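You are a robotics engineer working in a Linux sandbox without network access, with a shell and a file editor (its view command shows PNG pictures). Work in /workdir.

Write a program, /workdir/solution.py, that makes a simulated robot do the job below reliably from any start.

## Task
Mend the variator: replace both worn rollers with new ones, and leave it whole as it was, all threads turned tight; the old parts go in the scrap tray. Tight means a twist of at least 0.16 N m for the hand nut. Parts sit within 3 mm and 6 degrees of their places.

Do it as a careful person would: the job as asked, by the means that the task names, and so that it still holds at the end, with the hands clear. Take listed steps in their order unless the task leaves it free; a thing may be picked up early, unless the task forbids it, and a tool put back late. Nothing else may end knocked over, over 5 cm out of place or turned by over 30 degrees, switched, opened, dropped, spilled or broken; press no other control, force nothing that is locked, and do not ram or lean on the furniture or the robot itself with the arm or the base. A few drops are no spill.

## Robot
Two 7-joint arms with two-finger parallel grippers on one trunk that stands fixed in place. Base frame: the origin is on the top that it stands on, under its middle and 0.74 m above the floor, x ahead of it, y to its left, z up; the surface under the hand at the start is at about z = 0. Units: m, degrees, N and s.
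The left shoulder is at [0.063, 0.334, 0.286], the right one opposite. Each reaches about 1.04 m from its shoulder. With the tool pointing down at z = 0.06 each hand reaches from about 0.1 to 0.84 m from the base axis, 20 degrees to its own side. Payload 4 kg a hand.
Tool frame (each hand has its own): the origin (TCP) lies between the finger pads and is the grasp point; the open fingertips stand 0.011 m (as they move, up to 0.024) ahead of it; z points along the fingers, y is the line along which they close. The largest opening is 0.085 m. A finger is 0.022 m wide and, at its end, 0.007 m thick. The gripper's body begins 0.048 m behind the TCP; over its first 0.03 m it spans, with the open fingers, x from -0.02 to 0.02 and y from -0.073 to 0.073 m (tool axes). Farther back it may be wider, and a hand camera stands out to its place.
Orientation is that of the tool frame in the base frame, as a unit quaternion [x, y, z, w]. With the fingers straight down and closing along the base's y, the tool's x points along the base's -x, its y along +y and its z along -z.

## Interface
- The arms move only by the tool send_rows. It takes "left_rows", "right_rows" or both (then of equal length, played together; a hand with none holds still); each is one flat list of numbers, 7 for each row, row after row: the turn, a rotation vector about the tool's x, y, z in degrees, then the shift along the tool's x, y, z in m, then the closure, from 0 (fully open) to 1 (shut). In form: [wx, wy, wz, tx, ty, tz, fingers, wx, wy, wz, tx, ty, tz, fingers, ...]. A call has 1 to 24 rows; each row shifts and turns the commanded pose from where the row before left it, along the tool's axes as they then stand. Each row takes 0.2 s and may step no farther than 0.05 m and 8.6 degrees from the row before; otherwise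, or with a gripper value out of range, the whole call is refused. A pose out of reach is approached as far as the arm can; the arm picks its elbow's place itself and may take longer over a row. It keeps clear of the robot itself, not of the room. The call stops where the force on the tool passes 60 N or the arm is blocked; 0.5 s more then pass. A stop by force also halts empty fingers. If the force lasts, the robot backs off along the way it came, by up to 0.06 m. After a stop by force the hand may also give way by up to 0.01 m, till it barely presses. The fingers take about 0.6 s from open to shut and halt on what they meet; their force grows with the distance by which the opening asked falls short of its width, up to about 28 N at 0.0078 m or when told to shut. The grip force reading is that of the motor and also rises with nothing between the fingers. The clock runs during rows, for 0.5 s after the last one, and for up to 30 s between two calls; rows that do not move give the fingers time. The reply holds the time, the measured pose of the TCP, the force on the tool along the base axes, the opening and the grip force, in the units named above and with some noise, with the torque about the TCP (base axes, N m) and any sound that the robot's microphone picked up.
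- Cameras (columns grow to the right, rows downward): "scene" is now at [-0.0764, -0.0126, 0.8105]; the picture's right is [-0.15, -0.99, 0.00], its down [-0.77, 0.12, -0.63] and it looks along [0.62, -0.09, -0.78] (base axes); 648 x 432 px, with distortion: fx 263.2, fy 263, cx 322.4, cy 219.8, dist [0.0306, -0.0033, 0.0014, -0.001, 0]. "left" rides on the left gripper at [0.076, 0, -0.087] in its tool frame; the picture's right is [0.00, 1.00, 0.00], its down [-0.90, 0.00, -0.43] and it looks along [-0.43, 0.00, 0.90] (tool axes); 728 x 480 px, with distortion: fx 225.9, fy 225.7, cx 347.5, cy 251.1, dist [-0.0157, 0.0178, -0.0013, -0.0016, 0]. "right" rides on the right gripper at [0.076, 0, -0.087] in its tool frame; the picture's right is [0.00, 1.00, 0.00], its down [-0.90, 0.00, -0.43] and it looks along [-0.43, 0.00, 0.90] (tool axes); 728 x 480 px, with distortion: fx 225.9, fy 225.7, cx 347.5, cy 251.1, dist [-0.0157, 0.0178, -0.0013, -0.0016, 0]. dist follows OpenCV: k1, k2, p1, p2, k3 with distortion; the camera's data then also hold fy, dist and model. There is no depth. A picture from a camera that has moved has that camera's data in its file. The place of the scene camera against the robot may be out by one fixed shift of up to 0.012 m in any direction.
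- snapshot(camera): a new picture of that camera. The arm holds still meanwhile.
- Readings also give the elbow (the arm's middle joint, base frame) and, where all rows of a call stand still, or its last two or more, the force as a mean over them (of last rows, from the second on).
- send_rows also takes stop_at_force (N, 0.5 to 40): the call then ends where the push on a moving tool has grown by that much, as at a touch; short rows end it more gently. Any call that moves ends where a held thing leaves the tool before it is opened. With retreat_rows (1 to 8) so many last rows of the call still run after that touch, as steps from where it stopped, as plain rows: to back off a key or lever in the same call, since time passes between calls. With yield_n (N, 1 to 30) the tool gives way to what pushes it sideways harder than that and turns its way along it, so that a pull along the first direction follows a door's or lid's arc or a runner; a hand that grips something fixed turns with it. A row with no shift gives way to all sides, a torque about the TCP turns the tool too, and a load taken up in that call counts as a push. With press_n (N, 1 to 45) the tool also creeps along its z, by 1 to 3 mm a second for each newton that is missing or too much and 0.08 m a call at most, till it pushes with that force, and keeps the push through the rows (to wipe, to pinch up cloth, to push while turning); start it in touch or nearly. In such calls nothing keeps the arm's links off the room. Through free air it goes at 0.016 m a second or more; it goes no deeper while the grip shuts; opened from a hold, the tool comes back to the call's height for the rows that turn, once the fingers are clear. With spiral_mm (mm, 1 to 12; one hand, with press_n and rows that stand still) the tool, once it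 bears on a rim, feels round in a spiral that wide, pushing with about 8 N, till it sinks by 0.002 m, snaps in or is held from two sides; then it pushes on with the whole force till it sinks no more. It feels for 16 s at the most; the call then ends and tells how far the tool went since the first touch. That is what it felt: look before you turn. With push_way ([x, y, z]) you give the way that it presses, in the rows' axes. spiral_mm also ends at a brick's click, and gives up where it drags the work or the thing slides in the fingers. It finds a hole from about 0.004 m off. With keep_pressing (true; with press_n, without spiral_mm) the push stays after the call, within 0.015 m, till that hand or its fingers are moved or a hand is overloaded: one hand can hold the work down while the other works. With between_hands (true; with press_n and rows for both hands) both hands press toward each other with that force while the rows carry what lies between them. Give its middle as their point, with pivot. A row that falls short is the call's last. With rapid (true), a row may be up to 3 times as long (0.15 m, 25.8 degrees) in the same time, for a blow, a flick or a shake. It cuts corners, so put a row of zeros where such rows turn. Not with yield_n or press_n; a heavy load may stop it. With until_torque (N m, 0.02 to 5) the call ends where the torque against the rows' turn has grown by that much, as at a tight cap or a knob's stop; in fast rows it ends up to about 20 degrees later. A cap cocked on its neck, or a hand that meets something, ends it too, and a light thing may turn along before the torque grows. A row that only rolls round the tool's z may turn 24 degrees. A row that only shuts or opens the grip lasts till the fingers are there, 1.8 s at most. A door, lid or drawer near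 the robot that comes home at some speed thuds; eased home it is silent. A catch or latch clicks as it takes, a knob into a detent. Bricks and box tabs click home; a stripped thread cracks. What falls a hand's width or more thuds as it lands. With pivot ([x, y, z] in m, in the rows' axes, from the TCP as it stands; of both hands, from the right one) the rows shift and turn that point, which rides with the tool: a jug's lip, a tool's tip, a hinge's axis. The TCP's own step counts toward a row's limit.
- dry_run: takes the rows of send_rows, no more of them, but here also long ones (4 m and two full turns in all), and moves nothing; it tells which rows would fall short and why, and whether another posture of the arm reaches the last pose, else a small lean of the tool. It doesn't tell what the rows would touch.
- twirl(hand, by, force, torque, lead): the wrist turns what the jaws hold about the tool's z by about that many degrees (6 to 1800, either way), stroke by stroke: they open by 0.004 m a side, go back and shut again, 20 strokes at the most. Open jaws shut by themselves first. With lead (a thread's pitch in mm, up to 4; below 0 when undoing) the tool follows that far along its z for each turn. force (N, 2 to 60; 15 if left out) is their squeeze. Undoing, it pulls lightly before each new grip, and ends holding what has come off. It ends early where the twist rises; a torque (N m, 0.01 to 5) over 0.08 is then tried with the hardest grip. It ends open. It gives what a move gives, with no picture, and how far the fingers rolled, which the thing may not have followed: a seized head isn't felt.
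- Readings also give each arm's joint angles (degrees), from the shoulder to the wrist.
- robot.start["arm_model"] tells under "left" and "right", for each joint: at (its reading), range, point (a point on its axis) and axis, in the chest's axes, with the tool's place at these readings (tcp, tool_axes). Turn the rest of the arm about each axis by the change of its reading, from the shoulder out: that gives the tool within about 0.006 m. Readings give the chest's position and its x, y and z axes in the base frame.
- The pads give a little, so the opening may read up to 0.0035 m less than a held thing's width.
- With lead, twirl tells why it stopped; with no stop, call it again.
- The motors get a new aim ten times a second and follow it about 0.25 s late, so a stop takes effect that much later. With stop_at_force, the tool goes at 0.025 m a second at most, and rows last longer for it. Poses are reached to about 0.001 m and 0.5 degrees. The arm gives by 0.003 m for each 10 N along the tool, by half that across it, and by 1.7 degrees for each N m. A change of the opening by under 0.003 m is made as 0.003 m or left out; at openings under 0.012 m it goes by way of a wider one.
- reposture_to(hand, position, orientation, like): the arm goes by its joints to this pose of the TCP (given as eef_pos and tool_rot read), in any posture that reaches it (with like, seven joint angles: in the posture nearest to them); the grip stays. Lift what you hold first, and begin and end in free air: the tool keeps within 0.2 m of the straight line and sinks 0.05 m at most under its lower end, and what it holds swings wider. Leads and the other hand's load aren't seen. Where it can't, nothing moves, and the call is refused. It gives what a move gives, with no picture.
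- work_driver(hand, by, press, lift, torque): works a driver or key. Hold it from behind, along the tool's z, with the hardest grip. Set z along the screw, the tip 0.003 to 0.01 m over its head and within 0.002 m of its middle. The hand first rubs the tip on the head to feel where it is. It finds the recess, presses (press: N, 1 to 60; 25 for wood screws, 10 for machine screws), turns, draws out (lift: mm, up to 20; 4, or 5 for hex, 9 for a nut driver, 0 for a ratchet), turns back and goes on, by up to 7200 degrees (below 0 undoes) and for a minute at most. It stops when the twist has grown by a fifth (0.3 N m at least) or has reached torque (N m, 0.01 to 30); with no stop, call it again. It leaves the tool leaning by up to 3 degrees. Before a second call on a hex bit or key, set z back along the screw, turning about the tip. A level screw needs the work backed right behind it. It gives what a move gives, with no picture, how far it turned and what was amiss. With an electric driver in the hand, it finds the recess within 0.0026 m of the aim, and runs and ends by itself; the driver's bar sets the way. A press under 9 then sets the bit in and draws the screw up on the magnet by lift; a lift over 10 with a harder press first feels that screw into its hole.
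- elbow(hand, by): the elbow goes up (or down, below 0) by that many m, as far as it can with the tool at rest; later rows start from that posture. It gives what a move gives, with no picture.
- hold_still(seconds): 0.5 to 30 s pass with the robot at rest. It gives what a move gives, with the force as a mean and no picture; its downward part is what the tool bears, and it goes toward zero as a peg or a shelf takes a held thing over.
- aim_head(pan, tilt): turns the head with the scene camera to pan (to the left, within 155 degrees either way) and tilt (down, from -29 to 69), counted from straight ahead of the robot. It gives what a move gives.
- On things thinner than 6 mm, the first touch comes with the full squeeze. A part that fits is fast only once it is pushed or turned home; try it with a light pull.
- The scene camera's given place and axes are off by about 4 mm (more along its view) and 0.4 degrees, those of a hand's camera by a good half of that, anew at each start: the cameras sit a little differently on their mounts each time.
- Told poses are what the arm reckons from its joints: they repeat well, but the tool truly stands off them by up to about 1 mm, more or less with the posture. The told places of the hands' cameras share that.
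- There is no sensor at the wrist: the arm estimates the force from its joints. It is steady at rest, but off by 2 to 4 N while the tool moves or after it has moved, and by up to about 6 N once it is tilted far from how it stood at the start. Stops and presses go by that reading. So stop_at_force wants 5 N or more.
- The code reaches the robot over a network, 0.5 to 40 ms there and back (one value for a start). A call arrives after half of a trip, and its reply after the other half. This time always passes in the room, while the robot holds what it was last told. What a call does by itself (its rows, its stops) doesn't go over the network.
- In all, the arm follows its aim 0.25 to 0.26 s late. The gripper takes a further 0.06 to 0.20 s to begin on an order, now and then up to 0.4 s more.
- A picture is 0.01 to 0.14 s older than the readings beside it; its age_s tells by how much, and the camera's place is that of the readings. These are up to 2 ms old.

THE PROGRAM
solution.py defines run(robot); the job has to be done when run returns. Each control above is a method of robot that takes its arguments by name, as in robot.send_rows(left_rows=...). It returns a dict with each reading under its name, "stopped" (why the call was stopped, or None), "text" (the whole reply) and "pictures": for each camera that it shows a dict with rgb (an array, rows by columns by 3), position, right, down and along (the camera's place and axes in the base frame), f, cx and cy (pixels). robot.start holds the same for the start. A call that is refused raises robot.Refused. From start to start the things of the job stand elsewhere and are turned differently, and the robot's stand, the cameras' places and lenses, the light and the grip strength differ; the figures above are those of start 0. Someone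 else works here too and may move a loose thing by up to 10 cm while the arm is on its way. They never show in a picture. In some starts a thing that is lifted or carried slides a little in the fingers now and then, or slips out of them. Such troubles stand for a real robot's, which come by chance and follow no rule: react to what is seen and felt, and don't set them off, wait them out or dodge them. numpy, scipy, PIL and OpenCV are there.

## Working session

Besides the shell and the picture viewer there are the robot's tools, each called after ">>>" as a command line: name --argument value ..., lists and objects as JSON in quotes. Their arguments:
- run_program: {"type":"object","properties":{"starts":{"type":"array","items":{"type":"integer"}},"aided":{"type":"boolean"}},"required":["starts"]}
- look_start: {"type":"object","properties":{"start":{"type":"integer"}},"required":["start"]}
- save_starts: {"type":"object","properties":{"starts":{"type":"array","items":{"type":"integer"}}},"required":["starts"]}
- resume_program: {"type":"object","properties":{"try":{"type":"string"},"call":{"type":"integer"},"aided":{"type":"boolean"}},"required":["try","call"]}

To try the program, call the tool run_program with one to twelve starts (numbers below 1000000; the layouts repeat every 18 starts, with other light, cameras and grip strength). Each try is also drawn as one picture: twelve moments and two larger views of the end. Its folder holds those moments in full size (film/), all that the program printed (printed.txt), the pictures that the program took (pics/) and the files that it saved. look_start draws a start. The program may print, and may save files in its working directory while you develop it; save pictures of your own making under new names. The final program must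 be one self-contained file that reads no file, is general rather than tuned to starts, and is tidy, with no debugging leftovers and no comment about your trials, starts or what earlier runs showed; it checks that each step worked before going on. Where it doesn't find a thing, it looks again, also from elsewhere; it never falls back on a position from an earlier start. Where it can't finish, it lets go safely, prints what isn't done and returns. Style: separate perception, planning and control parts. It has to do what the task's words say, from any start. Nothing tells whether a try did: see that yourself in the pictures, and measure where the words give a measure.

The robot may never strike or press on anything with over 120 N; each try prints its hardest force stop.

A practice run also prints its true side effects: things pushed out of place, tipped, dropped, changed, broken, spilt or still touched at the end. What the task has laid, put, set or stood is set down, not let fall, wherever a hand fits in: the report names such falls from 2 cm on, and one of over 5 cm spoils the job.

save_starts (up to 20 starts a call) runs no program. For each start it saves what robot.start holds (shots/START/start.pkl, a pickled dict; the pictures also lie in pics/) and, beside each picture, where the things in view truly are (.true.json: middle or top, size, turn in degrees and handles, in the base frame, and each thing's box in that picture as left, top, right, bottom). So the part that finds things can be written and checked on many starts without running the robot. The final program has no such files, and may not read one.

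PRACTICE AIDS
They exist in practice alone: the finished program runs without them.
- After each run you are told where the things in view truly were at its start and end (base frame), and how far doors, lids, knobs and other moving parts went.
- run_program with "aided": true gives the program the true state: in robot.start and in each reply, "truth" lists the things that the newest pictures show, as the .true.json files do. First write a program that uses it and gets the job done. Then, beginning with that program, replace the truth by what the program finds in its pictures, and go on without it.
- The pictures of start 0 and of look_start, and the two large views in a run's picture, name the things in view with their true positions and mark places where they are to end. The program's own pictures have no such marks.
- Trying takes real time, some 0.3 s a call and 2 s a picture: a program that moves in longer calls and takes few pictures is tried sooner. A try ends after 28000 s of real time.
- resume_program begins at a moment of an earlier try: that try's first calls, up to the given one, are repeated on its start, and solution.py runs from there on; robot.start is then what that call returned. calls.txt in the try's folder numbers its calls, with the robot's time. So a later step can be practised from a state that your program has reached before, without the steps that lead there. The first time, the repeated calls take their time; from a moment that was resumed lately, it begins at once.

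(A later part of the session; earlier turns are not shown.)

```bash
cd /workdir; cat src/a_model.py src/b_view.py
```

```text
"""Mend the variator: take it apart, swap the worn rollers for new ones, and build it up again.

The right hand does the work and sees with its own camera. The file has five parts: what the
hand and the parts look like, perception, planning, control, and the job itself.
Units are metres and degrees, in the robot's base frame unless stated otherwise.
"""
import functools
import itertools
import math
from dataclasses import dataclass

import cv2
import numpy as np
from scipy.optimize import least_squares
from scipy.spatial.transform import Rotation as Rot

# ======================================================================================
# Models of the hand and of the parts
# ======================================================================================

UP = np.array([0.0, 0.0, 1.0])
FULL_GAP = 0.0851
CAMERA_AHEAD = 0.076        # the hand camera's place along the tool's x ...
CAMERA_ABOVE = 0.087        # ... and behind the TCP
BOARD_Z = 0.009


class Failure(Exception):
    """A step of the job could not be done."""


def at(xy, z):
    return np.array([xy[0], xy[1], z], float)


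def heading(degrees):
    return np.array([math.cos(math.radians(degrees)), math.sin(math.radians(degrees)), 0.0])


def bearing(vector):
    return math.degrees(math.atan2(vector[1], vector[0]))


def wrap(degrees, period=360.0):
    return (degrees + period / 2) % period - period / 2


def apart(a, b):
    """Distance as seen from above."""
    return math.hypot(a[0] - b[0], a[1] - b[1])


def turn(axis, degrees):
    return Rot.from_euler(axis, degrees, degrees=True).as_matrix()


@dataclass
class Pose:
    """Place and axes of a body."""
    p: np.ndarray
    R: np.ndarray

    def __call__(self, points):
        return np.asarray(points) @ self.R.T + self.p

    def __mul__(self, other):
        return Pose(self(other.p), self.R @ other.R)

    def inverse(self):
        return Pose(-self.R.T @ self.p, self.R.T)

    @property
    def axis(self):
        return self.R[:, 2]

    @property
    def spin(self):
        return bearing(self.R[:, 0])

    @property
    def tilt(self):
        """Angle between the body's axis and the vertical, either way up."""
        return math.degrees(math.acos(min(1.0, abs(self.R[2, 2]))))


def upright(p, spin=0.0):
    return Pose(np.array(p, float), turn('z', spin))


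def lying(p, axis_bearing):
    return Pose(np.array(p, float), turn('z', axis_bearing) @ turn('y', 90))


def tool_axes(yaw, lean=0.0):
    """Fingers down; the camera on the side that bears yaw + 180; a lean above 0 lifts the camera."""
    return turn('z', yaw) @ turn('y', 180 + lean)


@dataclass
class Tool:
    """A pose of the TCP. The yaw is not wrapped: it follows the wrist joint."""
    p: np.ndarray
    yaw: float
    lean: float = 0.0

    @property
    def pose(self):
        return Pose(self.p, tool_axes(self.yaw, self.lean))

    def raised(self, by):
        return Tool(self.p + by * UP, self.yaw, self.lean)

    def at_height(self, z):
        return Tool(at(self.p, z), self.yaw, self.lean)

    def toward(self, other, share):
        return Tool(self.p + share * (other.p - self.p), self.yaw + share * (other.yaw - self.yaw),
                    self.lean + share * (other.lean - self.lean))


def tip_reach(gap):
    """How far the fingertips stand ahead of the TCP."""
    return 0.024 - 0.013 * (gap / FULL_GAP) ** 2.4


def hand_blocks(gap):
    """The fingers and the palm, each as two rectangles (x0, x1, y0, y1, z) in the tool frame."""
    tip, half = tip_reach(gap), gap / 2
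    finger = [(0.011, half, half + 0.007, tip), (0.011, half, half + 0.008, tip - 0.022),
              (0.013, half, half + 0.020, tip - 0.038), (0.019, half + 0.001, half + 0.029, tip - 0.050),
              (0.020, 0.008, 0.062 + 0.13 * gap, -0.070)]
    blocks = []
    for side in (1, -1):
        sections = [(-x, x, side * y0, side * y1, z) for x, y0, y1, z in finger]
        blocks += list(zip(sections, sections[1:]))
    return blocks + [((-0.020, 0.020, -0.035, 0.035, -0.051), (-0.038, 0.038, -0.045, 0.045, -0.085))]


ARM_BLOCKS = [((-0.047, 0.047, -0.047, 0.047, -0.085), (-0.047, 0.047, -0.047, 0.047, -0.35)),
              ((0.045, 0.100, -0.048, 0.048, -0.078), (0.045, 0.100, -0.048, 0.048, -0.16))]


def corners(*rectangles):
    return np.array([(x, y, z) for x0, x1, y0, y1, z in rectangles for x in (x0, x1) for y in (y0, y1)])


def revolve(*rings, count=48):
    """Points on circles (radius, height) about the z axis."""
    a = np.linspace(0, 2 * math.pi, count, endpoint=False)
    return np.vstack([np.c_[r * np.cos(a), r * np.sin(a), np.full(count, z)] for r, z in rings])


@dataclass(eq=False)
class Part:
    """A round part. Its origin is the middle of its underside; that of a roller is its very middle."""
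    name: str
    colour: str
    rings: list             # (radius, height) of the circles that make its outline; the last is the upper rim
    marks: list             # further circles that show as edges
    height: float           # of its top over the origin
    width: float = 0.0      # where the fingers take it
    grip: float = 0.0       # height of the TCP over the origin then
    seat: float = 0.0       # height of the origin in the whole variator

    def __post_init__(self):
        self.radius, self.rim = self.rings[-1]
        self.outline = revolve(*self.rings, count=96 if self.radius > 0.03 else 32)
        self.shapes = [(self.outline, self.colour)] + [(revolve(mark), '') for mark in self.marks]


NUT = Part('hand nut', 'red', [(0.0175, 0.0016), (0.01765, 0.0175)], [(0.0177, 0.0173), (0.0068, 0.0176)],
           0.018, width=0.036, grip=0.0245, seat=0.143)
WASHER = Part('washer', 'steel', [(0.0168, 0.0057)], [(0.0098, 0.0058)], 0.006, width=0.034, grip=0.0235, seat=0.137)
COVER = Part('dust cover', 'yellow', [(0.072, 0.0), (0.072, 0.030)], [], 0.041, width=0.028, grip=0.054, seat=0.096)
PLATE = Part('ramp plate', 'black', [(0.0621, 0.0019)], [], 0.0245, width=0.030, grip=0.0365, seat=0.100)
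PULLEY = Part('sliding pulley', '', [(0.0697, 0.0363)], [(0.067, 0.0365), (0.0257, 0.0295)], 0.046, seat=0.066)
SPINDLE = Part('spindle', '', [(0.005, 0.0155)], [(0.0083, 0.0003)], 0.015, seat=0.140)
NEW_ROLLER = Part('new roller', 'green', [(0.0114, -0.009), (0.0114, 0.009)], [], 0.0115, width=0.018)
WORN_ROLLER = Part('worn roller', 'brown', [(0.011, -0.009), (0.011, 0.009)], [], 0.0115, width=0.018)
ROLLERS = (NEW_ROLLER, WORN_ROLLER)

SPINDLE_TOP = SPINDLE.seat + SPINDLE.height
THREAD_PITCH = 0.002
STAND_HALF = 0.070
STAND_TOP = 0.022
CHANNELS = 6
ROLLER_CIRCLE = 0.0385      # the rollers' distance from the spindle ...
ROLLER_Z = 0.093            # ... and their height in the pulley
WALL_Z = 0.094              # top of the channels' walls ...
WALL_SIDE = 0.0115          # ... and their distance from a channel's middle
SHOE_CIRCLE = 0.056         # the ramp plate's guide shoes, in its own frame
SHOE_Z = 0.012
TRAY_FLOOR = 0.004          # over what the tray stands on


@dataclass
class Box:
    """A rectangular thing. Its origin is the middle of its underside."""
    colour: str
    half: np.ndarray
    height: float
    rounding: float         # radius of its corners ...
    taper: float = 0.0      # ... and by how much it is smaller below

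    def __post_init__(self):
        arcs = revolve((self.rounding - self.taper, 0), (self.rounding, self.height), count=16) @ turn('z', 11.25)
        self.shapes = [(arcs + np.sign(arcs) * at(self.half - self.rounding, 0), self.colour)]

    def beyond(self, points):
        """How far points, in the box's own frame, lie outside it as seen from above; below 0 inside."""
        return (np.abs(points[..., :2]) - self.half).max(-1)


BOARD = Box('board', np.array([0.350, 0.165]), BOARD_Z, 0.001)
TRAY = Box('yellow', np.array([0.055, 0.050]), 0.030, 0.006, 0.0013)


# ======================================================================================
# Perception
# ======================================================================================

BOARD_COLOUR = np.array([1.28, 1.0, 0.63])


class View:
    """One picture with its camera model, a mask of the hand, and colour classes."""

    def __init__(self, picture, gap=None, tool=None, mount=np.zeros(6), gain=np.ones(3)):
        self.rgb = picture['rgb']
        self.smooth = cv2.GaussianBlur(self.rgb.astype(np.float32), (0, 0), 0.7)
        self.told = Pose(np.array(picture['position'], float),
                         np.array([picture['right'], picture['down'], picture['along']], float).T)
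        self.focal = np.array([picture['f'], picture.get('fy', picture['f'])])
        self.centre = np.array([picture['cx'], picture['cy']])
        self.dist = np.array(picture.get('dist', np.zeros(5)), float)
        self.gap, self.tool = gap, tool
        self.adjust(mount, gain)

    def place(self, mount):
        """Correct the told place of the camera by a shift and a turn in its own axes."""
        self.camera = self.told * Pose(mount[:3], Rot.from_rotvec(mount[3:]).as_matrix())

    def adjust(self, mount, gain):
        self.place(mount)
        self.gain, self.masks = gain, {}
        self.clear = np.ones(self.rgb.shape[:2], np.float32)
        if self.tool is not None:
            for block in hand_blocks(self.gap):
                self.hide(self.tool(corners(*block)), 2)

    def hide(self, points, margin):
        """Leave a convex body out of the picture, with a margin in pixels."""
        hull = cv2.convexHull(self.project(points, True).astype(np.int32))
        cv2.fillConvexPoly(self.clear, hull, 0)
        cv2.polylines(self.clear, [hull], True, 0, 2 * margin + 1)
        self.masks = {}

    def project(self, points, far_out=False):
        """Pixels of points. Points well outside the field of view go to (-999, -999)."""
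        c = (np.asarray(points) - self.camera.p) @ self.camera.R
        depth = np.maximum(c[..., 2], 1e-3)
        x, y = c[..., 0] / depth, c[..., 1] / depth
        k1, k2, p1, p2, k3 = self.dist
        r2 = np.minimum(x * x + y * y, 4.5)
        k = 1 + r2 * (k1 + r2 * (k2 + r2 * k3))
        uv = np.stack([x * k + 2 * p1 * x * y + p2 * (r2 + 2 * x * x),
                       y * k + 2 * p2 * x * y + p1 * (r2 + 2 * y * y)], -1) * self.focal + self.centre
        return uv if far_out else np.where(((r2 < 4.5) & (c[..., 2] > 1e-3))[..., None], uv, -999.0)

    def on_level(self, uv, z):
        """Where the rays of these pixels meet the level z."""
        plain = cv2.undistortPoints(((np.reshape(uv, (-1, 1, 2)) - self.centre) / self.focal), np.eye(3), self.dist)
        rays = np.c_[plain.reshape(-1, 2), np.ones(len(plain))] @ self.camera.R.T
        return self.camera.p + rays * ((z - self.camera.p[2]) / np.minimum(rays[:, 2], -1e-3))[:, None]

    def read(self, image, uv):
        """Values of an image at pixels of any array shape; zero outside the picture."""
        flat = np.reshape(uv, (-1, uv.shape[-2], 2)).astype(np.float32)
        return cv2.remap(image, flat, None, cv2.INTER_LINEAR).reshape(uv.shape[:-1] + image.shape[2:])

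    def share(self, colour, points):
        """The share of the visible ones among these points that have a colour; 0 if few are visible."""
        uv = self.project(points)
        seen = self.read(self.clear, uv).sum(-1)
        return self.read(self.mask(colour), uv).sum(-1) / np.maximum(seen, 0.2 * uv.shape[-2])

    def mask(self, colour):
        if colour not in self.masks:
            red, green, blue = cv2.split(self.smooth * self.gain.astype(np.float32) + 2)
            r, b = red / green, blue / green
            rule = {'red': lambda: (r > 1.9) & (red > 30),
                    'green': lambda: (r < 0.85) & (b < 0.95) & (green > 14),
                    'brown': lambda: (r > 1.5) & (r < 2.6) & (b < 0.8) & (red > 25),
                    'yellow': lambda: (r > 1.0) & (r < 1.7) & (b < 0.52) & (red > 40),
                    'board': lambda: (r > 1.12) & (r < 1.45) & (b > 0.52) & (b < 0.675) & (red > 40),
                    'steel': lambda: (r > 0.85) & (r < 1.3) & (b > 0.76) & (b < 1.3),
                    'black': lambda: (r > 0.8) & (r < 1.35) & (b > 0.8) & (b < 1.4) & (green < 130),
                    'blue': lambda: (r < 0.85) & (b > 1.15)}[colour]
            self.masks[colour] = rule().astype(np.float32) * self.clear
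        return self.masks[colour]

    def blobs(self, colour, z, least):
        """Places on the level z of the patches of a colour that are larger than `least` square metres."""
        mask = cv2.morphologyEx(self.mask(colour).astype(np.uint8), cv2.MORPH_OPEN, np.ones((2, 2), np.uint8))
        _, _, stats, middles = cv2.connectedComponentsWithStats(mask)
        found = []
        for pixels, uv in zip(stats[1:, cv2.CC_STAT_AREA], middles[1:]):
            if pixels >= 12:
                p = self.on_level(uv, z)[0]
                if pixels * ((p - self.camera.p) @ self.camera.axis / self.focal[0]) ** 2 > least:
                    found.append(p)
        return found


class Grid:
    """A square of cells on a level plane."""

    def __init__(self, middle, half, cell):
        self.cell, self.count = cell, 2 * int(half / cell) + 1
        self.origin = np.array(middle[:2]) - cell * (self.count // 2)

    def points(self, z):
        steps = np.arange(self.count) * self.cell
        x, y = np.meshgrid(self.origin[0] + steps, self.origin[1] + steps)
        return np.stack([x, y, np.full_like(x, z)], -1)

    def index(self, points):
        return np.rint((np.asarray(points)[..., :2] - self.origin) / self.cell).astype(np.int32)

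    def peak(self, score):
        _, best, _, where = cv2.minMaxLoc(score)
        return self.origin + self.cell * np.array(where), best


def correlate(image, kernel):
    return cv2.filter2D(image.astype(np.float32), -1, kernel.astype(np.float32), borderType=cv2.BORDER_CONSTANT)


def spot_round(view, part, base, middle, half):
    """Look in a square for an upright part at the height `base`: its rim, filled with its colour."""
    cell = max(part.radius / 30, half / 200, 0.001)
    grid = Grid(middle, half + part.radius, cell)
    uv = view.project(grid.points(base + part.rim))
    top, clear = view.read(view.smooth, uv), view.read(view.clear, uv)
    inner = cv2.erode(clear, np.ones((3, 3)))
    gx, gy = cv2.Sobel(top, -1, 1, 0), cv2.Sobel(top, -1, 0, 1)
    weight = inner / ((gx * gx + gy * gy).sum(2) + 45.0 ** 2)
    steps = np.arange(-int(part.radius / cell) - 2, int(part.radius / cell) + 3) * cell
    x, y = np.meshgrid(steps, steps)
    r, angle = np.hypot(x, y), np.arctan2(y, x)
    ring = np.exp(-((r - part.radius) / cell) ** 2)
    edge = (correlate((gx * gx - gy * gy).sum(2) * weight, ring * np.cos(2 * angle))
            + correlate(2 * (gx * gy).sum(2) * weight, ring * np.sin(2 * angle)))
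    score = np.maximum(edge, 0) / np.maximum(correlate(inner, ring), 0.55 * ring.sum())
    if part.colour:
        face = (r > 0.62 * part.radius) & (r < 0.92 * part.radius)
        fill = correlate(view.read(view.mask(part.colour), uv), face)
        score *= fill / np.maximum(correlate(clear, face), 0.5 * face.sum())
    xy, best = grid.peak(score)
    return upright(at(xy, base)), best


def spot_box(views, box, base, middle, half):
    """Look in a square for a box at the height `base`: its colour inside its upper edge, and not outside."""
    cell, size = math.sqrt(box.half.max()) / 65, float(np.linalg.norm(box.half))
    grid = Grid(middle, half + size, cell)
    coloured = seen = 0
    for view in views:
        uv = view.project(grid.points(base + 0.6 * box.height))
        coloured, seen = coloured + view.read(view.mask(box.colour), uv), seen + view.read(view.clear, uv)
    evidence = (2 * coloured - seen) / np.maximum(seen, 1)
    spots = Grid((0, 0), size + 6 * cell, cell).points(0)
    found = []
    for spin in np.arange(-90, 90, math.degrees(2.5 * cell / size)):
        beyond = box.beyond(spots @ turn('z', spin))
        scores = [sign * correlate(evidence, band) / np.maximum(correlate(np.minimum(seen, 1), band), 0.45 * band.sum())
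                  for sign, band in ((1, (beyond < 0) & (beyond > -5 * cell)), (-1, (beyond > cell) & (beyond < 5 * cell)))]
        xy, score = grid.peak((scores[0] + scores[1]) / 2)
        found.append((upright(at(xy, base), spin), score))
    return max(found, key=lambda f: f[1])


def silhouette(view, pose, shape):
    """Evenly spread points of a convex shape (in its own frame) on its outline, and their normals."""
    uv = view.project(pose(shape), True)
    hull = cv2.convexHull(uv.astype(np.float32), returnPoints=False)[:, 0]
    hull = np.r_[hull, hull[0]]
    run = np.r_[0, np.cumsum(np.linalg.norm(np.diff(uv[hull], axis=0), axis=1))]
    spots = np.linspace(0, run[-1], int(np.clip(run[-1] / 2.5, 24, 160)), endpoint=False)
    points = np.stack([np.interp(spots, run, shape[hull, k]) for k in range(3)], -1)
    along = np.diff(uv[hull], axis=0)[np.searchsorted(run, spots, 'right') - 1]
    normals = np.c_[along[:, 1], -along[:, 0]] / np.linalg.norm(along, axis=1)[:, None]
    return points, normals


def trace_outline(view, pose, shape, colour, window):
    """Match a shape's outline with edges no farther than `window` pixels from it.

    Gives the outline's points that have an edge, their normals, the edges' pixels, and the
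    number of points that were free to be seen (at least two fifths of all).
    """
    points, normals = silhouette(view, pose, shape)
    uv = view.project(pose(points))
    steps = np.arange(-window - 2, window + 2.01, 0.25)
    line = uv[:, None] + steps[None, :, None] * normals[:, None]
    values, clear = view.read(view.smooth, line), view.read(view.clear, line)
    contrast = np.linalg.norm(values[:, 12:-4] - values[:, 4:-12], axis=2)
    merit = contrast * np.exp(-0.5 * (steps[8:-8] / window) ** 2) * (np.minimum(clear[:, :-16], clear[:, 16:]) > 0.5)
    if colour:
        inside = view.read(view.mask(colour), line)
        merit = merit * (0.05 + inside[:, :-16] * (1.2 - inside[:, 16:]))
    crest = np.zeros(contrast.shape, bool)
    crest[:, 1:-1] = (contrast[:, 1:-1] >= contrast[:, :-2]) & (contrast[:, 1:-1] > contrast[:, 2:])
    merit = merit * crest
    rows, best = np.arange(len(uv)), np.clip(merit.argmax(1), 1, merit.shape[1] - 2)
    a, b, c = (contrast[rows, best + k] for k in (-1, 0, 1))
    offsets = steps[8:-8][best] + 0.125 * (a - c) / np.minimum(a - 2 * b + c, -1e-6)
    good = (merit[rows, best] > 4) & (b > 8)
    free = max((clear[:, len(steps) // 2] > 0.5).sum(), 0.4 * len(uv))
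    return points[good], normals[good], (uv + offsets[:, None] * normals)[good], free


def misfit(view, pose, trace):
    points, normals, edges, _ = trace
    return ((view.project(pose(points), True) - edges) * normals).sum(1)


def fit_pose(views, part, guess, slack, windows=(7, 4, 2), frame=np.eye(3)):
    """Fit a part to its edges in the views.

    `slack` tells how far the pose may be from the guess: three shifts and three turns, along
    the axes of `frame`. Gives the pose and the share of the outline that lies on an edge.
    """
    scale = np.r_[slack[:3], np.radians(slack[3:])]

    def posed(x):
        step = x * scale
        return Pose(guess.p + frame @ step[:3], Rot.from_rotvec(frame @ step[3:]).as_matrix() @ guess.R)

    def residuals(x):
        pose = posed(x)
        return np.concatenate([misfit(view, pose, trace) for view, trace in traces])

    x = np.zeros(6)
    for window in windows:
        shapes = part.shapes if window <= 4 else part.shapes[:1]
        traces = [(view, trace_outline(view, posed(x), *shape, window)) for view in views for shape in shapes]
        r = residuals(x)
        if len(r) < 8:
            return guess, 0.0
        slopes = np.stack([(residuals(x + 1e-3 * e) - r) * 1e3 for e in np.eye(6)], -1)
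        step = np.zeros(6)
        for softness in np.geomspace(window, 0.2 * window, 6):
            weights = 1 / (1 + ((r + slopes @ step) / softness) ** 2) ** 2
            step = -np.linalg.solve(slopes.T @ (weights[:, None] * slopes) + np.eye(6), slopes.T @ (weights * r) + x)
        x = x + step
    return posed(x), float((np.abs(residuals(x)) < 1.0).sum() / sum(trace[3] for _, trace in traces))
```

```bash
cd /workdir; cat src/c_find.py
```

```text
def find_round(view, part, base, middle, half):
    """The pose of an upright part at the height `base` within a square, or None."""
    guess, score = spot_round(view, part, base, middle, half)
    if score < 0.25:
        return None
    windows = (7, 4, 2) if part.colour else (3, 2, 2)
    pose, quality = fit_pose([view], part, guess, [0.003, 0.003, 0.0003, 0.2, 0.2, 0.01], windows)
    return pose if quality > 0.5 else None


def find_spindle(view, near):
    """The spindle's place, from its tip and shoulder, given that of a part that sits round it."""
    guess = upright(at(near, SPINDLE.seat))
    pose, quality = fit_pose([view], SPINDLE, guess, [0.001, 0.001, 0.0001, 0.01, 0.01, 0.01], (3, 2, 2))
    return (pose if quality > 0.4 else guess).p[:2]


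def find_variator(views, middle, half):
    """The place of the whole variator, by its cover with the nut on top, or None."""
    best, place = 0.2, None
    for view in views:
        cover, score = spot_round(view, COVER, COVER.seat, middle, half)
        nut = view.share('red', upright(at(cover.p, NUT.seat))(revolve((0.004, 0.012), (0.013, 0.018))))
        if score > best and nut > 0.2:
            best, place = score, cover.p[:2]
    return place


def calibrate_camera(views, near):
    """Find how the hand camera sits on its mount, from views of the variator from several sides.

    Gives the correction of the mount and the variator's place, or None if the views disagree.
    """
    traces = []
    for view in views:
        guess, _ = spot_round(view, COVER, COVER.seat, near, 0.04)
        pose, quality = fit_pose([view], COVER, guess, [0.004, 0.004, 0.005, 1, 1, 0.01], (9, 5, 3, 2))
        if quality > 0.5:
            traces.append((view, COVER, trace_outline(view, pose, COVER.outline, COVER.colour, 2)))
    if len(traces) < 3:
        return None
    views = [view for view, _, _ in traces]
    scale = np.r_[[0.003] * 3, np.radians([0.25] * 3), 0.05, 0.05]

    def seated(part, x):
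        return upright(at(near + x[6:] * scale[6:], part.seat))

    def residuals(x):
        for view in views:
            view.place(x[:6] * scale[:6])
        return np.concatenate([misfit(view, seated(part, x), trace) for view, part, trace in traces] + [x])

    x = np.zeros(8)
    for window in (3, 2, 2):
        x = least_squares(residuals, x, loss='soft_l1', f_scale=0.4, max_nfev=12).x
        residuals(x)
        traces = [(view, part, trace_outline(view, seated(part, x), part.outline, part.colour, window))
                  for view in views for part in (COVER, NUT)]
    for view, part, trace in traces:
        if part is COVER and (np.abs(misfit(view, seated(part, x), trace)) < 1.0).sum() < 0.5 * trace[3]:
            return None
    return x[:6] * scale[:6], seated(COVER, x).p[:2]


def colour_gain(view, centre):
    """Gains that give the board round the variator its usual colour."""
    uv = view.project(upright(at(centre, BOARD_Z))(revolve((0.12, 0), (0.14, 0), (0.16, 0), count=90)))
    colours = view.read(view.smooth, uv)[view.read(view.clear, uv) > 0.5] + 2
    colours = colours / colours[:, 1:2]
    woody = colours[(colours[:, 0] > 1.1) & (colours[:, 0] < 1.5) & (colours[:, 2] > 0.5) & (colours[:, 2] < 0.74)]
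    return BOARD_COLOUR / np.median(woody, axis=0) if len(woody) > 20 else np.ones(3)


@dataclass
class Board:
    """The work board: its pose, the cells with small rails on it, and the side where the leaflet stands."""
    pose: Pose
    rails: np.ndarray
    leaflet: np.ndarray

    def beyond(self, points):
        return BOARD.beyond(self.pose.inverse()(points))

    def toward_leaflet(self, points):
        """How far points lie past the board's edge on the leaflet's side."""
        if not self.leaflet.any():
            return np.full(np.shape(points)[:-1], -1.0)
        return self.pose.inverse()(points) @ self.leaflet - BOARD.half @ np.abs(self.leaflet[:2])

    def level(self, point):
        return BOARD_Z if self.beyond(at(point, 0)) < 0 else 0.0


def find_board(views, centre):
    """The board that the variator stands on, or None. The first view has to be one from above."""
    guess, score = spot_box(views, BOARD, 0.0, centre, 0.3)
    log('board score', score)  # DEV
    if score < 0.4:
        return None
    pose, _ = fit_pose(views, BOARD, guess, [0.01, 0.01, 0.0001, 0.01, 0.01, 2], (14, 10, 7, 4, 2))
    board, view = Board(pose, np.zeros((0, 3)), np.zeros(3)), views[0]
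    cells = Grid(pose.p, 0.45, 0.002).points(BOARD_Z)
    uv, outside = view.project(cells), board.beyond(cells)
    grey = np.log(view.read(view.smooth, uv).sum(2) + 10)
    wood = cv2.erode(view.read(view.mask('board'), uv), np.ones((3, 3)))
    lines = cv2.morphologyEx(grey, cv2.MORPH_BLACKHAT, np.ones((5, 5), np.uint8))
    board.rails = cells[(lines > 0.13) & (cv2.dilate(wood, np.ones((5, 5))) > 0.5) & (outside < -0.01)]
    paper = np.zeros(outside.shape, bool)
    for view in views:
        uv = view.project(cells)
        green = view.read(view.smooth, uv)[..., 1]
        usual = np.median(green[(view.read(view.mask('board'), uv) > 0.5) & (outside < 0)])
        paper |= (view.read(view.mask('steel'), uv) > 0.5) & (green > usual)
    paper = pose.inverse()(cells[paper & (outside > 0) & (outside < 0.055)])
    sides = [(k, sign) for k in (0, 1) for sign in (1, -1)]
    counts = [(sign * paper[:, k] > BOARD.half[k]).sum() for k, sign in sides]
    log('paper', counts)  # DEV
    if max(counts) > 100:
        k, sign = sides[int(np.argmax(counts))]
        board.leaflet[k] = sign
    return board


def find_tray(view, board, middle, half):
    """The pose of the scrap tray's underside within a square, or None."""
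    guess, score = spot_box([view], TRAY, BOARD_Z, middle, half)
    if score < 0.55 or board.beyond(guess.p) > 0.1 or board.toward_leaflet(guess.p) > 0:
        return None
    guesses = [upright(at(guess.p, board.level(guess.p)), guess.spin + a) for a in (0, 90)]
    fits = [fit_pose([view], TRAY, guess, [0.008, 0.008, 0.0005, 0.2, 0.2, 8], (14, 8, 4, 3, 2)) for guess in guesses]
    pose, quality = max(fits, key=lambda fit: fit[1])
    log('tray score', score, quality)  # DEV
    return pose if quality > 0.45 else None


def fit_roller(views, part, place, level):
    """The pose of a roller that lies or stands on `level` near a place, and how well it fits."""
    camera = views[-1].camera.p
    guesses = [lying(at(place, level + part.radius), bearing(camera - place) + a) for a in range(0, 180, 30)]
    guesses.append(upright(at(place, level + part.width / 2)))
    best, merit = None, 0.0
    for guess in guesses:
        pose, quality = fit_pose(views, part, guess, [0.004, 0.004, 0.0005, 1.5, 1.5, 15], (6, 4, 3, 2))
        if part is NEW_ROLLER:
            quality *= np.mean([brass_agrees(view, pose) for view in views])
        if quality > merit:
            best, merit = pose, quality
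    return best, merit


def brass_agrees(view, pose):
    """How well the picture shows a new roller's brass core where the pose puts it, and nowhere else."""
    toward = view.camera.p - pose.p
    toward /= np.linalg.norm(toward)
    facing = toward @ pose.axis
    side = revolve((0.0114, -0.005), (0.0114, 0.0), (0.0114, 0.005), count=24)
    side = side[(side * [1, 1, 0]) @ pose.R.T @ toward > 0.0114 * 0.6 * math.sqrt(1 - facing ** 2)]
    green = view.share('green', pose(side)) if abs(facing) < 0.9 else 1.0
    core = revolve((0.002, math.copysign(0.009, facing)), (0.005, math.copysign(0.009, facing)), count=12)
    brass = 1 - view.share('green', pose(core)) if abs(facing) > 0.35 else 1.0
    return 0.3 + 0.7 * green * brass


def find_rollers(view, part, board):
    """Poses of the rollers of a kind that lie or stand on the board or beside it."""
    found = []
    for place in view.blobs(part.colour, BOARD_Z + 0.012, 8e-5):
        if board.beyond(place) < 0.12 and board.toward_leaflet(place) < 0.02:
            place = view.on_level(view.project(place), board.level(place) + 0.012)[0]
            pose, merit = fit_roller([view], part, place, board.level(place))
            if merit > 0.5:
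                found.append(pose)
    return found


def pulley_spin(view, centre):
    """The bearing of one of the open pulley's channels, by the tops of their walls."""
    spins = np.arange(-30, 30, 0.25)
    along, across = np.meshgrid(np.linspace(0.034, 0.062, 12), [-0.002, 0, 0.002])
    walls = np.array([np.stack([along, across + side * WALL_SIDE, np.full_like(along, WALL_Z)], -1) @ turn('z', 60 * k).T
                      for k in range(CHANNELS) for side in (1, -1)])
    uv = view.project(np.array([upright(at(centre, 0), spin)(walls) for spin in spins]))
    grey = (view.read(view.smooth, uv).sum(-1) * view.read(view.clear, uv).min(-2, keepdims=True)).mean(-1)
    ridge = np.sqrt(np.abs(grey[..., 1] - grey[..., 0])) + np.sqrt(np.abs(grey[..., 1] - grey[..., 2]))
    score = ridge.mean(1)
    return float(spins[np.argmax(sum(np.roll(score, k) for k in range(-3, 4)))])


def channel_pose(centre, angle):
    """The pose of a roller in the channel of this bearing."""
    return lying(at(centre, ROLLER_Z) + ROLLER_CIRCLE * heading(angle), angle + 90)


def channel_content(view, centre, angle):
    """The kind of roller in a channel, or None."""
    patch = [(x, y, 0.007) for x in np.linspace(-0.005, 0.005, 5) for y in np.linspace(-0.005, 0.005, 5)]
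    points = upright(channel_pose(centre, angle).p, angle)(patch)
    shares = [view.share(part.colour, points) for part in ROLLERS]
    return ROLLERS[int(np.argmax(shares))] if max(shares) > 0.4 else None


def plate_spin(view, pose):
    """The bearing of one of the ramp plate's three pairs of white shoes, or None."""
    spins = np.arange(-60, 60, 0.25)
    along, across = np.meshgrid(SHOE_CIRCLE + np.linspace(-0.003, 0.003, 4), [-0.0095, -0.005, 0.005, 0.0095])
    pair = np.stack([along, across, np.full_like(along, SHOE_Z)], -1)
    level = Pose(pose.p, pose.R @ turn('z', -pose.spin))
    uv = view.project(level(np.array([[pair @ turn('z', spin + 120 * k).T for k in range(3)] for spin in spins])))
    grey = np.log(view.read(view.smooth, uv)[..., 1].mean(-1) + 10)
    seen = view.read(view.clear, uv).min((-1, -2))
    score = ((np.minimum(grey[..., 1], grey[..., 2]) - (grey[..., 0] + grey[..., 3]) / 2) * seen).clip(0).sum(1)
    best = int(np.argmax(score))
    if score[best] < 0.35:
        return None
    near = np.arange(best - 10, best + 11)
    weights = (score[near % len(spins)] - 0.5 * score[best]).clip(0)
    return float(spins[0] + 0.25 * (near @ weights) / weights.sum())


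def fit_held(view, part, guess):
    """The pose of a part between the fingers, where it may have slid or tipped, or None."""
    tipping = 0.01 if part in ROLLERS else 5.0 if part.radius > 0.03 else 2.0
    slack = [0.003, 0.0015, 0.003, 0.4, tipping, 0.01]
    best, merit = None, 0.45
    for slide in ([0, 0, 0], [0, 0, 0.004], [0.004, 0, 0], [-0.004, 0, 0], [0, 0, 0.008]):
        start = Pose(guess.p + view.tool.R @ slide, guess.R)
        pose, quality = fit_pose([view], part, start, slack, (8, 4, 3, 2), view.tool.R)
        if quality > merit:
            best, merit = pose, quality + 0.05
        if merit > 0.85:
            break
    spin = plate_spin(view, best) if part is PLATE and best is not None else None
    return best if spin is None else Pose(best.p, best.R @ turn('z', wrap(spin - 30 - best.spin, 120)))


def scrap_in_tray(view, tray):
    """Rough poses of the worn rollers in the tray."""
    z = tray.p[2] + TRAY_FLOOR + WORN_ROLLER.radius
    places = [p for p in view.blobs('brown', z, 1.5e-4) if TRAY.beyond(tray.inverse()(p)) < -0.006]
    return [lying(place, tray.spin) for place in places]
```

```bash
cd /workdir; cat src/d_plan.py src/e_arm.py
```

```text
# ======================================================================================
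# Planning
# ======================================================================================

HOVER = 0.045               # a grip is looked at from this much above
ROLLER_OPENING = 0.032
ROLLER_DEPTH = 0.002        # how far the fingertips go past a roller's middle
TIP_OVER = 75.0             # turn of the hand that lays a standing roller down


class Bench:
    """What is known of where things are."""

    def __init__(self, board, centre):
        self.board, self.centre = board, centre
        self.stack = [PULLEY, PLATE, COVER, WASHER, NUT]    # what sits on the spindle, bottom first
        self.loose = []                                     # (part, pose) of what lies about
        self.tray = None
        self.grid = Grid(board.pose.p, BOARD.half.max() + 0.2, 0.002)
        cells = self.grid.points(0)
        out = board.toward_leaflet(cells)
        lip_and_leaflet = np.where(out > -0.022, np.clip(3 * out, 0.022, 0.28), 0.0)
        self.bare = np.maximum(np.where(board.beyond(cells) < 0, BOARD_Z, 0.0), lip_and_leaflet).astype(np.float32)

    def where(self, part):
        return next((pose for other, pose in self.loose if other is part), None)

    def forget(self, part, near=None):
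        self.loose = [(other, pose) for other, pose in self.loose
                      if other is not part or (part in ROLLERS and near is not None and apart(pose.p, near) > 0.017)]

    def note(self, part, pose):
        self.forget(part, pose.p)
        self.loose.append((part, pose))

    def in_tray(self, point):
        return self.tray is not None and TRAY.beyond(self.tray.inverse()(point)) < 0

    def relief(self, without=None, margin=0.003):
        """A height map of everything but the loose thing with this pose, widened by a margin."""
        relief = Relief(self.grid, self.bare.copy(), margin)
        stand = upright(at(self.centre, 0), self.board.pose.spin)
        relief.add_box(stand, [STAND_HALF] * 2, STAND_TOP)
        relief.add_disc(self.centre, COVER.radius, COVER.seat + COVER.rim + 0.002 if COVER in self.stack else 0.113)
        top = self.stack[-1]
        relief.add_disc(self.centre, top.width / 2, top.seat + top.height)
        relief.add_disc(self.centre, 0.009, SPINDLE_TOP)
        if self.tray is not None:
            relief.add_box(self.tray, TRAY.half, self.tray.p[2] + TRAY_FLOOR)
            relief.add_box(self.tray, TRAY.half, self.tray.p[2] + TRAY.height, wall=0.003)
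        for part, pose in self.loose:
            if pose is not without:
                relief.add_part(part, pose)
        return relief


class Relief:
    """A height map."""

    def __init__(self, grid, heights, margin):
        self.grid, self.heights, self.margin = grid, heights, margin

    def add(self, z, draw):
        layer = np.zeros_like(self.heights)
        draw(layer, float(z))
        np.maximum(self.heights, layer, out=self.heights)

    def add_disc(self, middle, radius, z):
        cells = round((radius + self.margin) / self.grid.cell)
        self.add(z, lambda layer, v: cv2.circle(layer, self.grid.index(middle).tolist(), cells, v, -1))

    def add_box(self, pose, half, z, wall=None):
        def outline(grow):
            x, y = np.array(half) + grow
            return self.grid.index(pose([(x, y, 0), (-x, y, 0), (-x, -y, 0), (x, -y, 0)]))

        outlines = [outline(self.margin)] + ([outline(-wall - self.margin)] if wall else [])
        self.add(z, lambda layer, v: cv2.fillPoly(layer, outlines, v))

    def add_part(self, part, pose):
        top = pose(part.outline)[:, 2].max()
        if part in ROLLERS:
            self.add_disc(pose.p, 0.0135, top)
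        else:
            self.add_disc(pose.p, part.radius, top + (0.012 if part is PLATE else 0.002))
            self.add_disc(pose.p, part.width / 2, pose.p[2] + part.height)

    def under(self, points):
        index = self.grid.index(points).clip(0, self.grid.count - 1)
        return self.heights[index[..., 1], index[..., 0]]

    def clearance(self, points):
        return float((points[:, 2] - self.under(points)).min())


def hand_points(gap):
    """Points all over the hand and the wrist, in the tool frame."""
    points = []
    for block, spacing in [(b, 0.006) for b in hand_blocks(gap)] + [(b, 0.013) for b in ARM_BLOCKS]:
        near, far = np.array(block)
        for share in np.linspace(0, 1, 2 + int(abs(near[4] - far[4]) / spacing)):
            x0, x1, y0, y1, z = near + share * (far - near)
            x, y = np.meshgrid(np.linspace(x0, x1, 2 + int(abs(x1 - x0) / spacing)),
                               np.linspace(y0, y1, 2 + int(abs(y1 - y0) / spacing)))
            keep = np.ones(x.shape, bool)
            keep[1:-1, 1:-1] = share == 0
            points.append(np.c_[x[keep], y[keep], np.full(keep.sum(), z)])
    return np.vstack(points)


def body_points(part):
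    """Points on the underside and rim of a part, in its own frame."""
    if part in ROLLERS:
        return part.outline
    return np.vstack([part.outline] + [revolve((r, 0), count=60) for r in np.arange(part.radius, 0, -0.008)])


class Reach:
    """Which tool poses the arm takes with its elbow up and its joints well within their range."""

    def __init__(self, model, chest):
        joints = np.array(model['point']) + chest
        self.shoulder = at(joints[0], joints[1][2])
        self.upper = np.linalg.norm(joints[3] - joints[1])
        self.fore = np.linalg.norm(joints[5] - joints[3])
        self.hand = np.linalg.norm(np.array(model['tcp']) + chest - joints[5])

    def middle_yaw(self, point):
        """The yaw at which the last joint is in the middle of its range."""
        return bearing(point - self.shoulder) - 180

    def tool(self, p, yaw, lean=0.0):
        middle = self.middle_yaw(p)
        return Tool(p, middle + wrap(yaw - middle), lean)

    def allows(self, tool, roll_limit=150):
        axes = tool.pose.R
        wrist = tool.p - self.hand * axes[:, 2] - self.shoulder
        span = np.linalg.norm(wrist)
        if not 0.265 < span < self.upper + self.fore - 0.018:
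            return False
        slope = math.asin(wrist[2] / span) - math.acos((self.fore ** 2 + span ** 2 - self.upper ** 2) / (2 * self.fore * span))
        forearm = math.cos(slope) * heading(bearing(wrist)) + math.sin(slope) * UP
        if not 20 < math.degrees(math.acos(np.clip(forearm @ axes[:, 2], -1, 1))) < 108:
            return False
        hinge = np.cross(forearm, axes[:, 2])
        hinge /= np.linalg.norm(hinge)
        roll = math.degrees(math.acos(np.clip(-hinge @ axes[:, 1], -1, 1)))
        return hinge @ heading(bearing(wrist) + 90) > 0.35 and roll < roll_limit

    def gate(self, tool):
        """An upright pose close by that is easy to reach."""
        wrist = tool.p - self.hand * tool.pose.axis - self.shoulder
        span = np.clip(math.hypot(*wrist[:2]), 0.33, 0.60)
        return Tool(at(self.shoulder + span * heading(bearing(tool.p - self.shoulder)), tool.p[2]), tool.yaw)


def plan_route(reach, relief, body, start, goal):
    """Way points from start to goal: up, across clear of everything, and down."""
    for stops in ([start, goal], [start, reach.gate(start), reach.gate(goal), goal]):
        samples = [a.toward(b, share) for a, b in zip(stops, stops[1:])
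                   for share in np.linspace(0, 1, 3 + int(apart(a.p, b.p) / 0.012 + abs(a.yaw - b.yaw) / 12))]
        cruise = max(tool.p[2] + 0.012 - relief.clearance(tool.pose(body)) for tool in samples)
        if all(reach.allows(tool.at_height(max(tool.p[2], cruise)), 175) for tool in samples[1:-1]):
            break
    return [tool.at_height(max(tool.p[2], cruise)) for tool in stops] + [goal]


@dataclass
class Grip:
    tool: Tool
    opening: float
    width: float
    by_faces: bool = False


def usable(reach, relief, body, tool, least):
    return (reach.allows(tool) and reach.allows(tool.raised(HOVER))
            and relief.clearance(tool.pose(body)) >= least)


def plan_round_grip(bench, reach, part, pose, yaw):
    """A grip from above on a round part that lies flat, with about this yaw if it can be; or None."""
    opening = part.width + 0.014
    relief, body = bench.relief(without=pose), hand_points(opening)
    lowest = pose.p[2] + tip_reach(part.width) + 0.001
    for change in sorted(range(-180, 180, 15), key=abs):
        tool = reach.tool(at(pose.p, max(pose.p[2] + part.grip, lowest)), yaw + change)
        if usable(reach, relief, body, tool, -0.002):
            return Grip(tool, opening, part.width)
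    return None


def plan_roller_grip(bench, reach, part, pose, yaw, face_only=False):
    """The best grip on a loose roller, or None.

    One that lies is taken by its faces if there is room, else by its sides. One that stands is
    taken by its sides with the hand leaning, so that it can be laid down, or else upright.
    """
    relief = bench.relief(without=pose)
    leans = (0, 14, -14, 28, -28)
    if pose.tilt > 45:
        ways = [(True, bearing(pose.axis) + side, lean, abs(lean)) for side in (90, -90) for lean in leans]
        if not face_only:
            ways += [(False, bearing(pose.axis) + side, lean, 100 + abs(lean)) for side in (0, 180) for lean in leans]
    else:
        ways = [(False, yaw + change, lean, cost) for change in range(-180, 180, 20) for lean, cost in ((-25, 0), (0, 100))]
    bodies = {True: hand_points(ROLLER_OPENING), False: hand_points(ROLLER_OPENING + 0.005)}
    grips = []
    for by_faces, way, lean, cost in ways:
        width = part.width if by_faces else 2 * part.radius
        depth = ROLLER_DEPTH if by_faces else 0.005 if pose.tilt > 45 else 0.003
        tool = reach.tool(pose.p - (tip_reach(width) - depth) * tool_axes(way, lean)[:, 2], way, lean)
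        grips.append((cost + abs(tool.yaw - yaw) / 20, Grip(tool, ROLLER_OPENING + 0.005 * (not by_faces), width, by_faces)))
    for _, grip in sorted(grips, key=lambda g: g[0]):
        if usable(reach, relief, bodies[grip.by_faces], grip.tool, 0.0005):
            return grip
    return None


def free_places(bench, relief, radius, cost, overhang=0.0):
    """Places on the board, cheapest first, with nothing but bare board within a radius."""
    taken = relief.heights > BOARD_Z + 1e-4
    rails = bench.grid.index(bench.board.rails)
    taken[rails[:, 1], rails[:, 0]] = True
    room = cv2.distanceTransform((~taken).astype(np.uint8), cv2.DIST_L2, 5) * bench.grid.cell
    places = bench.grid.points(BOARD_Z)[::3, ::3][room[::3, ::3] > radius]
    places = places[bench.board.beyond(places) < overhang - radius]
    return places[np.argsort(cost(places))]


def plan_parking(bench, reach, part, yaw):
    """Where to set a round part down, so that those still to come find room too; or None."""
    def cost(places):
        from_variator = np.linalg.norm(places[:, :2] - bench.centre, axis=1)
        return from_variator + 0.35 * np.linalg.norm(places[:, :2] - reach.shoulder[:2], axis=1)

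    def berth(other):
        return other.radius + (room / 4 if other in (COVER, PLATE) else room)

    @functools.cache
    def tool_at(other, place):
        tools = (reach.tool(at(place, BOARD_Z + other.grip), yaw + change) for change in (0, -45, 45, -90, 90))
        return next((tool for tool in tools if usable(reach, relief, bodies[other], tool.raised(0.003), 0)), None)

    def arrange(options):
        (first, places), *rest = options
        for place in places:
            left = [(other, p[np.linalg.norm(p - place, axis=1) > berth(first) + berth(other)]) for other, p in rest]
            if all(len(p) for _, p in left) and tool_at(first, tuple(place)) is not None:
                others = arrange(left) if left else {}
                if others is not None:
                    return {first: tool_at(first, tuple(place)), **others}
        return None

    to_come = [other for other in (COVER, PLATE, NUT, WASHER) if other is part or other in bench.stack]
    bodies = {other: hand_points(other.width + 0.014) for other in to_come}
    for room, overhang, parts in ((0.024, 0, to_come), (0.016, 0.3, to_come), (0.008, 0.4, to_come), (0.004, 0.5, [part])):
        relief = bench.relief()
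        for other, pose in bench.loose:
            if other in ROLLERS:
                relief.add_disc(pose.p, 0.015 + room, pose.p[2] + other.radius)
        tool_at.cache_clear()
        options = [(other, free_places(bench, relief, berth(other), cost, overhang * other.radius)) for other in parts]
        plan = arrange([(other, places[[any(reach.allows(reach.tool(at(p, BOARD_Z + other.grip), yaw + a)) for a in (0, -90))
                                        for p in places]]) for other, places in options])
        if plan is not None:
            return plan[part]
    return None


def resting_tool(reach, part, in_hand, place, yaw, lean):
    """The tool pose at which a held part just rests on a place."""
    tool = reach.tool(place, yaw, lean)
    held = tool.pose * in_hand
    lowest = held(body_points(part))[:, 2].min()
    return Tool(place + place - at(held.p, lowest), tool.yaw, lean)


def plan_relay(bench, reach, part, in_hand, now, lean):
    """Where to set a roller down, with the hand at this lean, so that it can be taken by its faces; or None."""
    relief, body = bench.relief(), hand_points(ROLLER_OPENING + 0.005)
    for room in (0.04, 0.025):
        places = free_places(bench, relief, room, lambda p: np.linalg.norm(p[:, :2] - now.p[:2], axis=1))
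        for place in places[:1200:13]:
            for change in sorted(range(-180, 180, 30), key=abs):
                tool = resting_tool(reach, part, in_hand, place, now.yaw + change, lean)
                if not usable(reach, relief, body, tool.raised(0.003), 0):
                    continue
                held = tool.pose * in_hand
                after = reach.tool(at(place, BOARD_Z + part.radius + tip_reach(part.width)), bearing(held.axis) + 90)
                if held.tilt < 45 or any(usable(reach, relief, body, reach.tool(after.p, after.yaw + a), 0.003) for a in (0, 180)):
                    return tool
    return None


def plan_scrapping(bench, reach, part, in_hand):
    """Where to set a roller down in the tray, or None."""
    relief, body = bench.relief(margin=0.005), hand_points(ROLLER_OPENING)
    floor = bench.tray.p[2] + TRAY_FLOOR
    spots = [bench.tray((x, y, 0)) for x in (-0.024, -0.012, 0, 0.012, 0.024) for y in (-0.018, 0, 0.018)]
    first = not any(bench.in_tray(pose.p) for _, pose in bench.loose)
    spots.sort(key=lambda spot: apart(spot, bench.tray.p) if not first else -apart(spot, reach.shoulder))
    outward = reach.middle_yaw(bench.tray.p)
    yaws = sorted((bench.tray.spin + a for a in range(0, 360, 15)), key=lambda a: abs(wrap(a - outward)) + 2 * abs(wrap(a - bench.tray.spin, 90)))
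    for above in (0.001, 0.008, 0.016):
        for lean in (0, 15, 25, 35, 45):
            for yaw, spot in itertools.product(yaws[:5], spots):
                tool = resting_tool(reach, part, in_hand, at(spot, floor), yaw, lean)
                load = np.vstack([body, in_hand(part.outline)])
                if usable(reach, relief, load, tool.raised(above), 0):
                    return tool.raised(above - 0.001)
    return None


def plan_view(reach, point, height, yaw):
    """A tool pose that puts the camera straight over a point, or else has it look there at a slant."""
    for lean, change in itertools.product((0, 15, 30), sorted(range(-180, 180, 20), key=abs)):
        sight = tool_axes(yaw + change, lean) @ [CAMERA_AHEAD, 0, height - CAMERA_ABOVE]
        tool = reach.tool(at(point, 0) - sight, yaw + change, lean)
        if reach.allows(tool):
            return tool
    return reach.gate(reach.tool(at(point, height - CAMERA_ABOVE), reach.middle_yaw(at(point, 0))))


# ======================================================================================
# Control
# ======================================================================================

ROWS_PER_CALL = 24
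TOUCH = 6.0                 # N that end a careful move
WRIST_GIVE = 1.7            # degrees for each N m


class Mishap(Failure):
    """A move went amiss in a way that is worth another try."""


def closure(gap):
    return float(np.clip(1 - gap / FULL_GAP, 0, 1))


class Arm:
    """One arm: turns poses into rows, and keeps track of its commanded pose and of what it holds."""

    def __init__(self, robot, side):
        self.robot, self.side = robot, side
        self.reach = Reach(robot.start['arm_model'][side], np.array(robot.start['chest position']))
        self.part = self.in_hand = self.width = None
        self.read(robot.start)
        self.restart()
        self.closure = closure(self.gap)

    def read(self, reply):
        self.pose = Pose(np.array(reply[self.side + '_eef_pos'], float), Rot.from_quat(reply[self.side + '_tool_rot']).as_matrix())
        self.gap = reply[self.side + '_finger_gap']
        self.twist = reply[self.side + '_torque'][2]
        self.roll_joint = reply[self.side + '_joint angles'][6]
        return reply

    def measured(self):
        """The measured pose as a Tool."""
        yaw = bearing(self.pose.R[:, 1]) - 90
        lean = math.degrees(math.atan2(-self.pose.axis @ heading(yaw), -self.pose.axis[2]))
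        about = self.reach.middle_yaw(self.pose.p) + self.roll_joint
        return Tool(self.pose.p, about + wrap(yaw - about), lean)

    def felt_twist(self):
        """The twist against a turn to the right: the mean of its reading and of what the wrist's lag tells."""
        return (self.twist + (self.measured().yaw - self.aim.yaw) / WRIST_GIVE) / 2

    def restart(self):
        """After a stop, the robot's commanded pose is the measured one."""
        self.command, self.aim = self.pose, self.measured()

    @property
    def held(self):
        """The pose of the part in the fingers."""
        return self.pose * self.in_hand

    def send(self, rows, **options):
        """Play rows; tell whether they all ran."""
        for first in range(0, len(rows), ROWS_PER_CALL):
            batch = np.array(rows[first:first + ROWS_PER_CALL], float)
            reply = self.read(self.robot.send_rows(**{self.side + '_rows': batch.ravel().tolist()}, **options))
            for row in batch:
                self.command = self.command * Pose(row[3:6], Rot.from_rotvec(row[:3], degrees=True).as_matrix())
            stopped = reply['stopped'] or 'out of reach' in reply['text']
            if stopped:
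                self.restart()
            if self.part is not None and self.gap < self.width - 0.004:
                part, self.part = self.part, None
                raise Mishap(f'the {part.name} slipped out of the fingers')
            if stopped:
                return False
        return True

    def row(self, before, after):
        step = before.inverse() * after
        return [*Rot.from_matrix(step.R).as_rotvec(degrees=True), *step.p, self.closure]

    def follow(self, stops, step=0.04, **options):
        """Go through tool poses on straight lines; tell whether the last was reached."""
        rows, before, start = [], self.command, self.aim
        for stop in stops:
            count = max(np.linalg.norm(stop.p - before.p) / step, (abs(stop.yaw - start.yaw) + abs(stop.lean - start.lean)) / 7.5)
            if count < 0.05 and stop is not stops[-1]:
                continue
            count = max(1, math.ceil(count))
            offset = start.pose.inverse() * before
            slant = Rot.from_matrix(offset.R).as_rotvec()
            for k in range(1, count + 1):
                left = 1 - k / count
                after = start.toward(stop, k / count).pose * Pose(left * offset.p, Rot.from_rotvec(left * slant).as_matrix())
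                rows.append(self.row(before, after))
                before = after
            start = stop
        arrived = self.send(rows, **options)
        if arrived:
            self.aim = stops[-1]
        return arrived

    def move(self, stops, step=0.04):
        """Go through free air; then take half of what the hand stands off its aim into account."""
        if not self.follow(stops, step):
            raise Mishap('the arm was stopped on its way')
        error = self.command.inverse() * self.pose
        self.command = self.command * Pose(error.p / 2, Rot.from_rotvec(Rot.from_matrix(error.R).as_rotvec() / 2).as_matrix())

    def feel(self, goal, force=TOUCH, step=0.005):
        """Go slowly toward a pose until something is touched or holds the hand back; tell whether it was."""
        way = (goal.p - self.aim.p) / max(np.linalg.norm(goal.p - self.aim.p), 1e-6)
        return not self.follow([goal], step, stop_at_force=force) or (goal.p - self.pose.p) @ way > 0.002

    def set_fingers(self, gap):
        self.closure = closure(gap)
        self.send([[0] * 6 + [self.closure]])

    def take(self, part, pose, width):
        """Shut the fingers on a part; tell whether they found it."""
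        self.set_fingers(0)
        if abs(self.gap - width) > 0.0028:
            return False
        self.hold(part, pose, width)
        return True

    def hold(self, part, pose, width):
        in_hand = self.pose.inverse() * pose
        self.part, self.width, self.in_hand = part, width, Pose(in_hand.p * [1, 0, 1], in_hand.R)

    def release(self, gap):
        self.part = None
        self.set_fingers(gap)

    def roll(self, degrees, gap, lead=0.0, per_row=14.0, **options):
        """Set the fingers, then turn about the upright tool's axis, rising by `lead` for each turn to the left."""
        rows = [[0] * 6 + [closure(gap)]] if closure(gap) != self.closure else []
        self.closure = closure(gap)
        count = math.ceil(abs(degrees) / per_row)
        rise = lead * degrees / 360
        rows += [[0, 0, -degrees / count, 0, 0, -rise / count, self.closure]] * count
        goal = Tool(self.aim.p + rise * UP, self.aim.yaw + degrees, self.aim.lean)
        arrived = self.send(rows, **options)
        if arrived:
            self.aim = goal
        return arrived

    def reposture(self, tool):
        """Go to a pose by the joints, ending with the elbow up."""
        middle = self.reach.middle_yaw(tool.p)
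        like = [middle + 180, 26, 0, 89, 0, 65, tool.yaw - middle]
        reply = self.read(self.robot.reposture_to(hand=self.side, position=tool.p.tolist(), like=like,
                                                  orientation=Rot.from_matrix(tool.pose.R).as_quat().tolist()))
        self.restart()
        if not reply['stopped'] and np.linalg.norm(self.pose.p - tool.p) < 0.003:
            self.command, self.aim = tool.pose, tool
```

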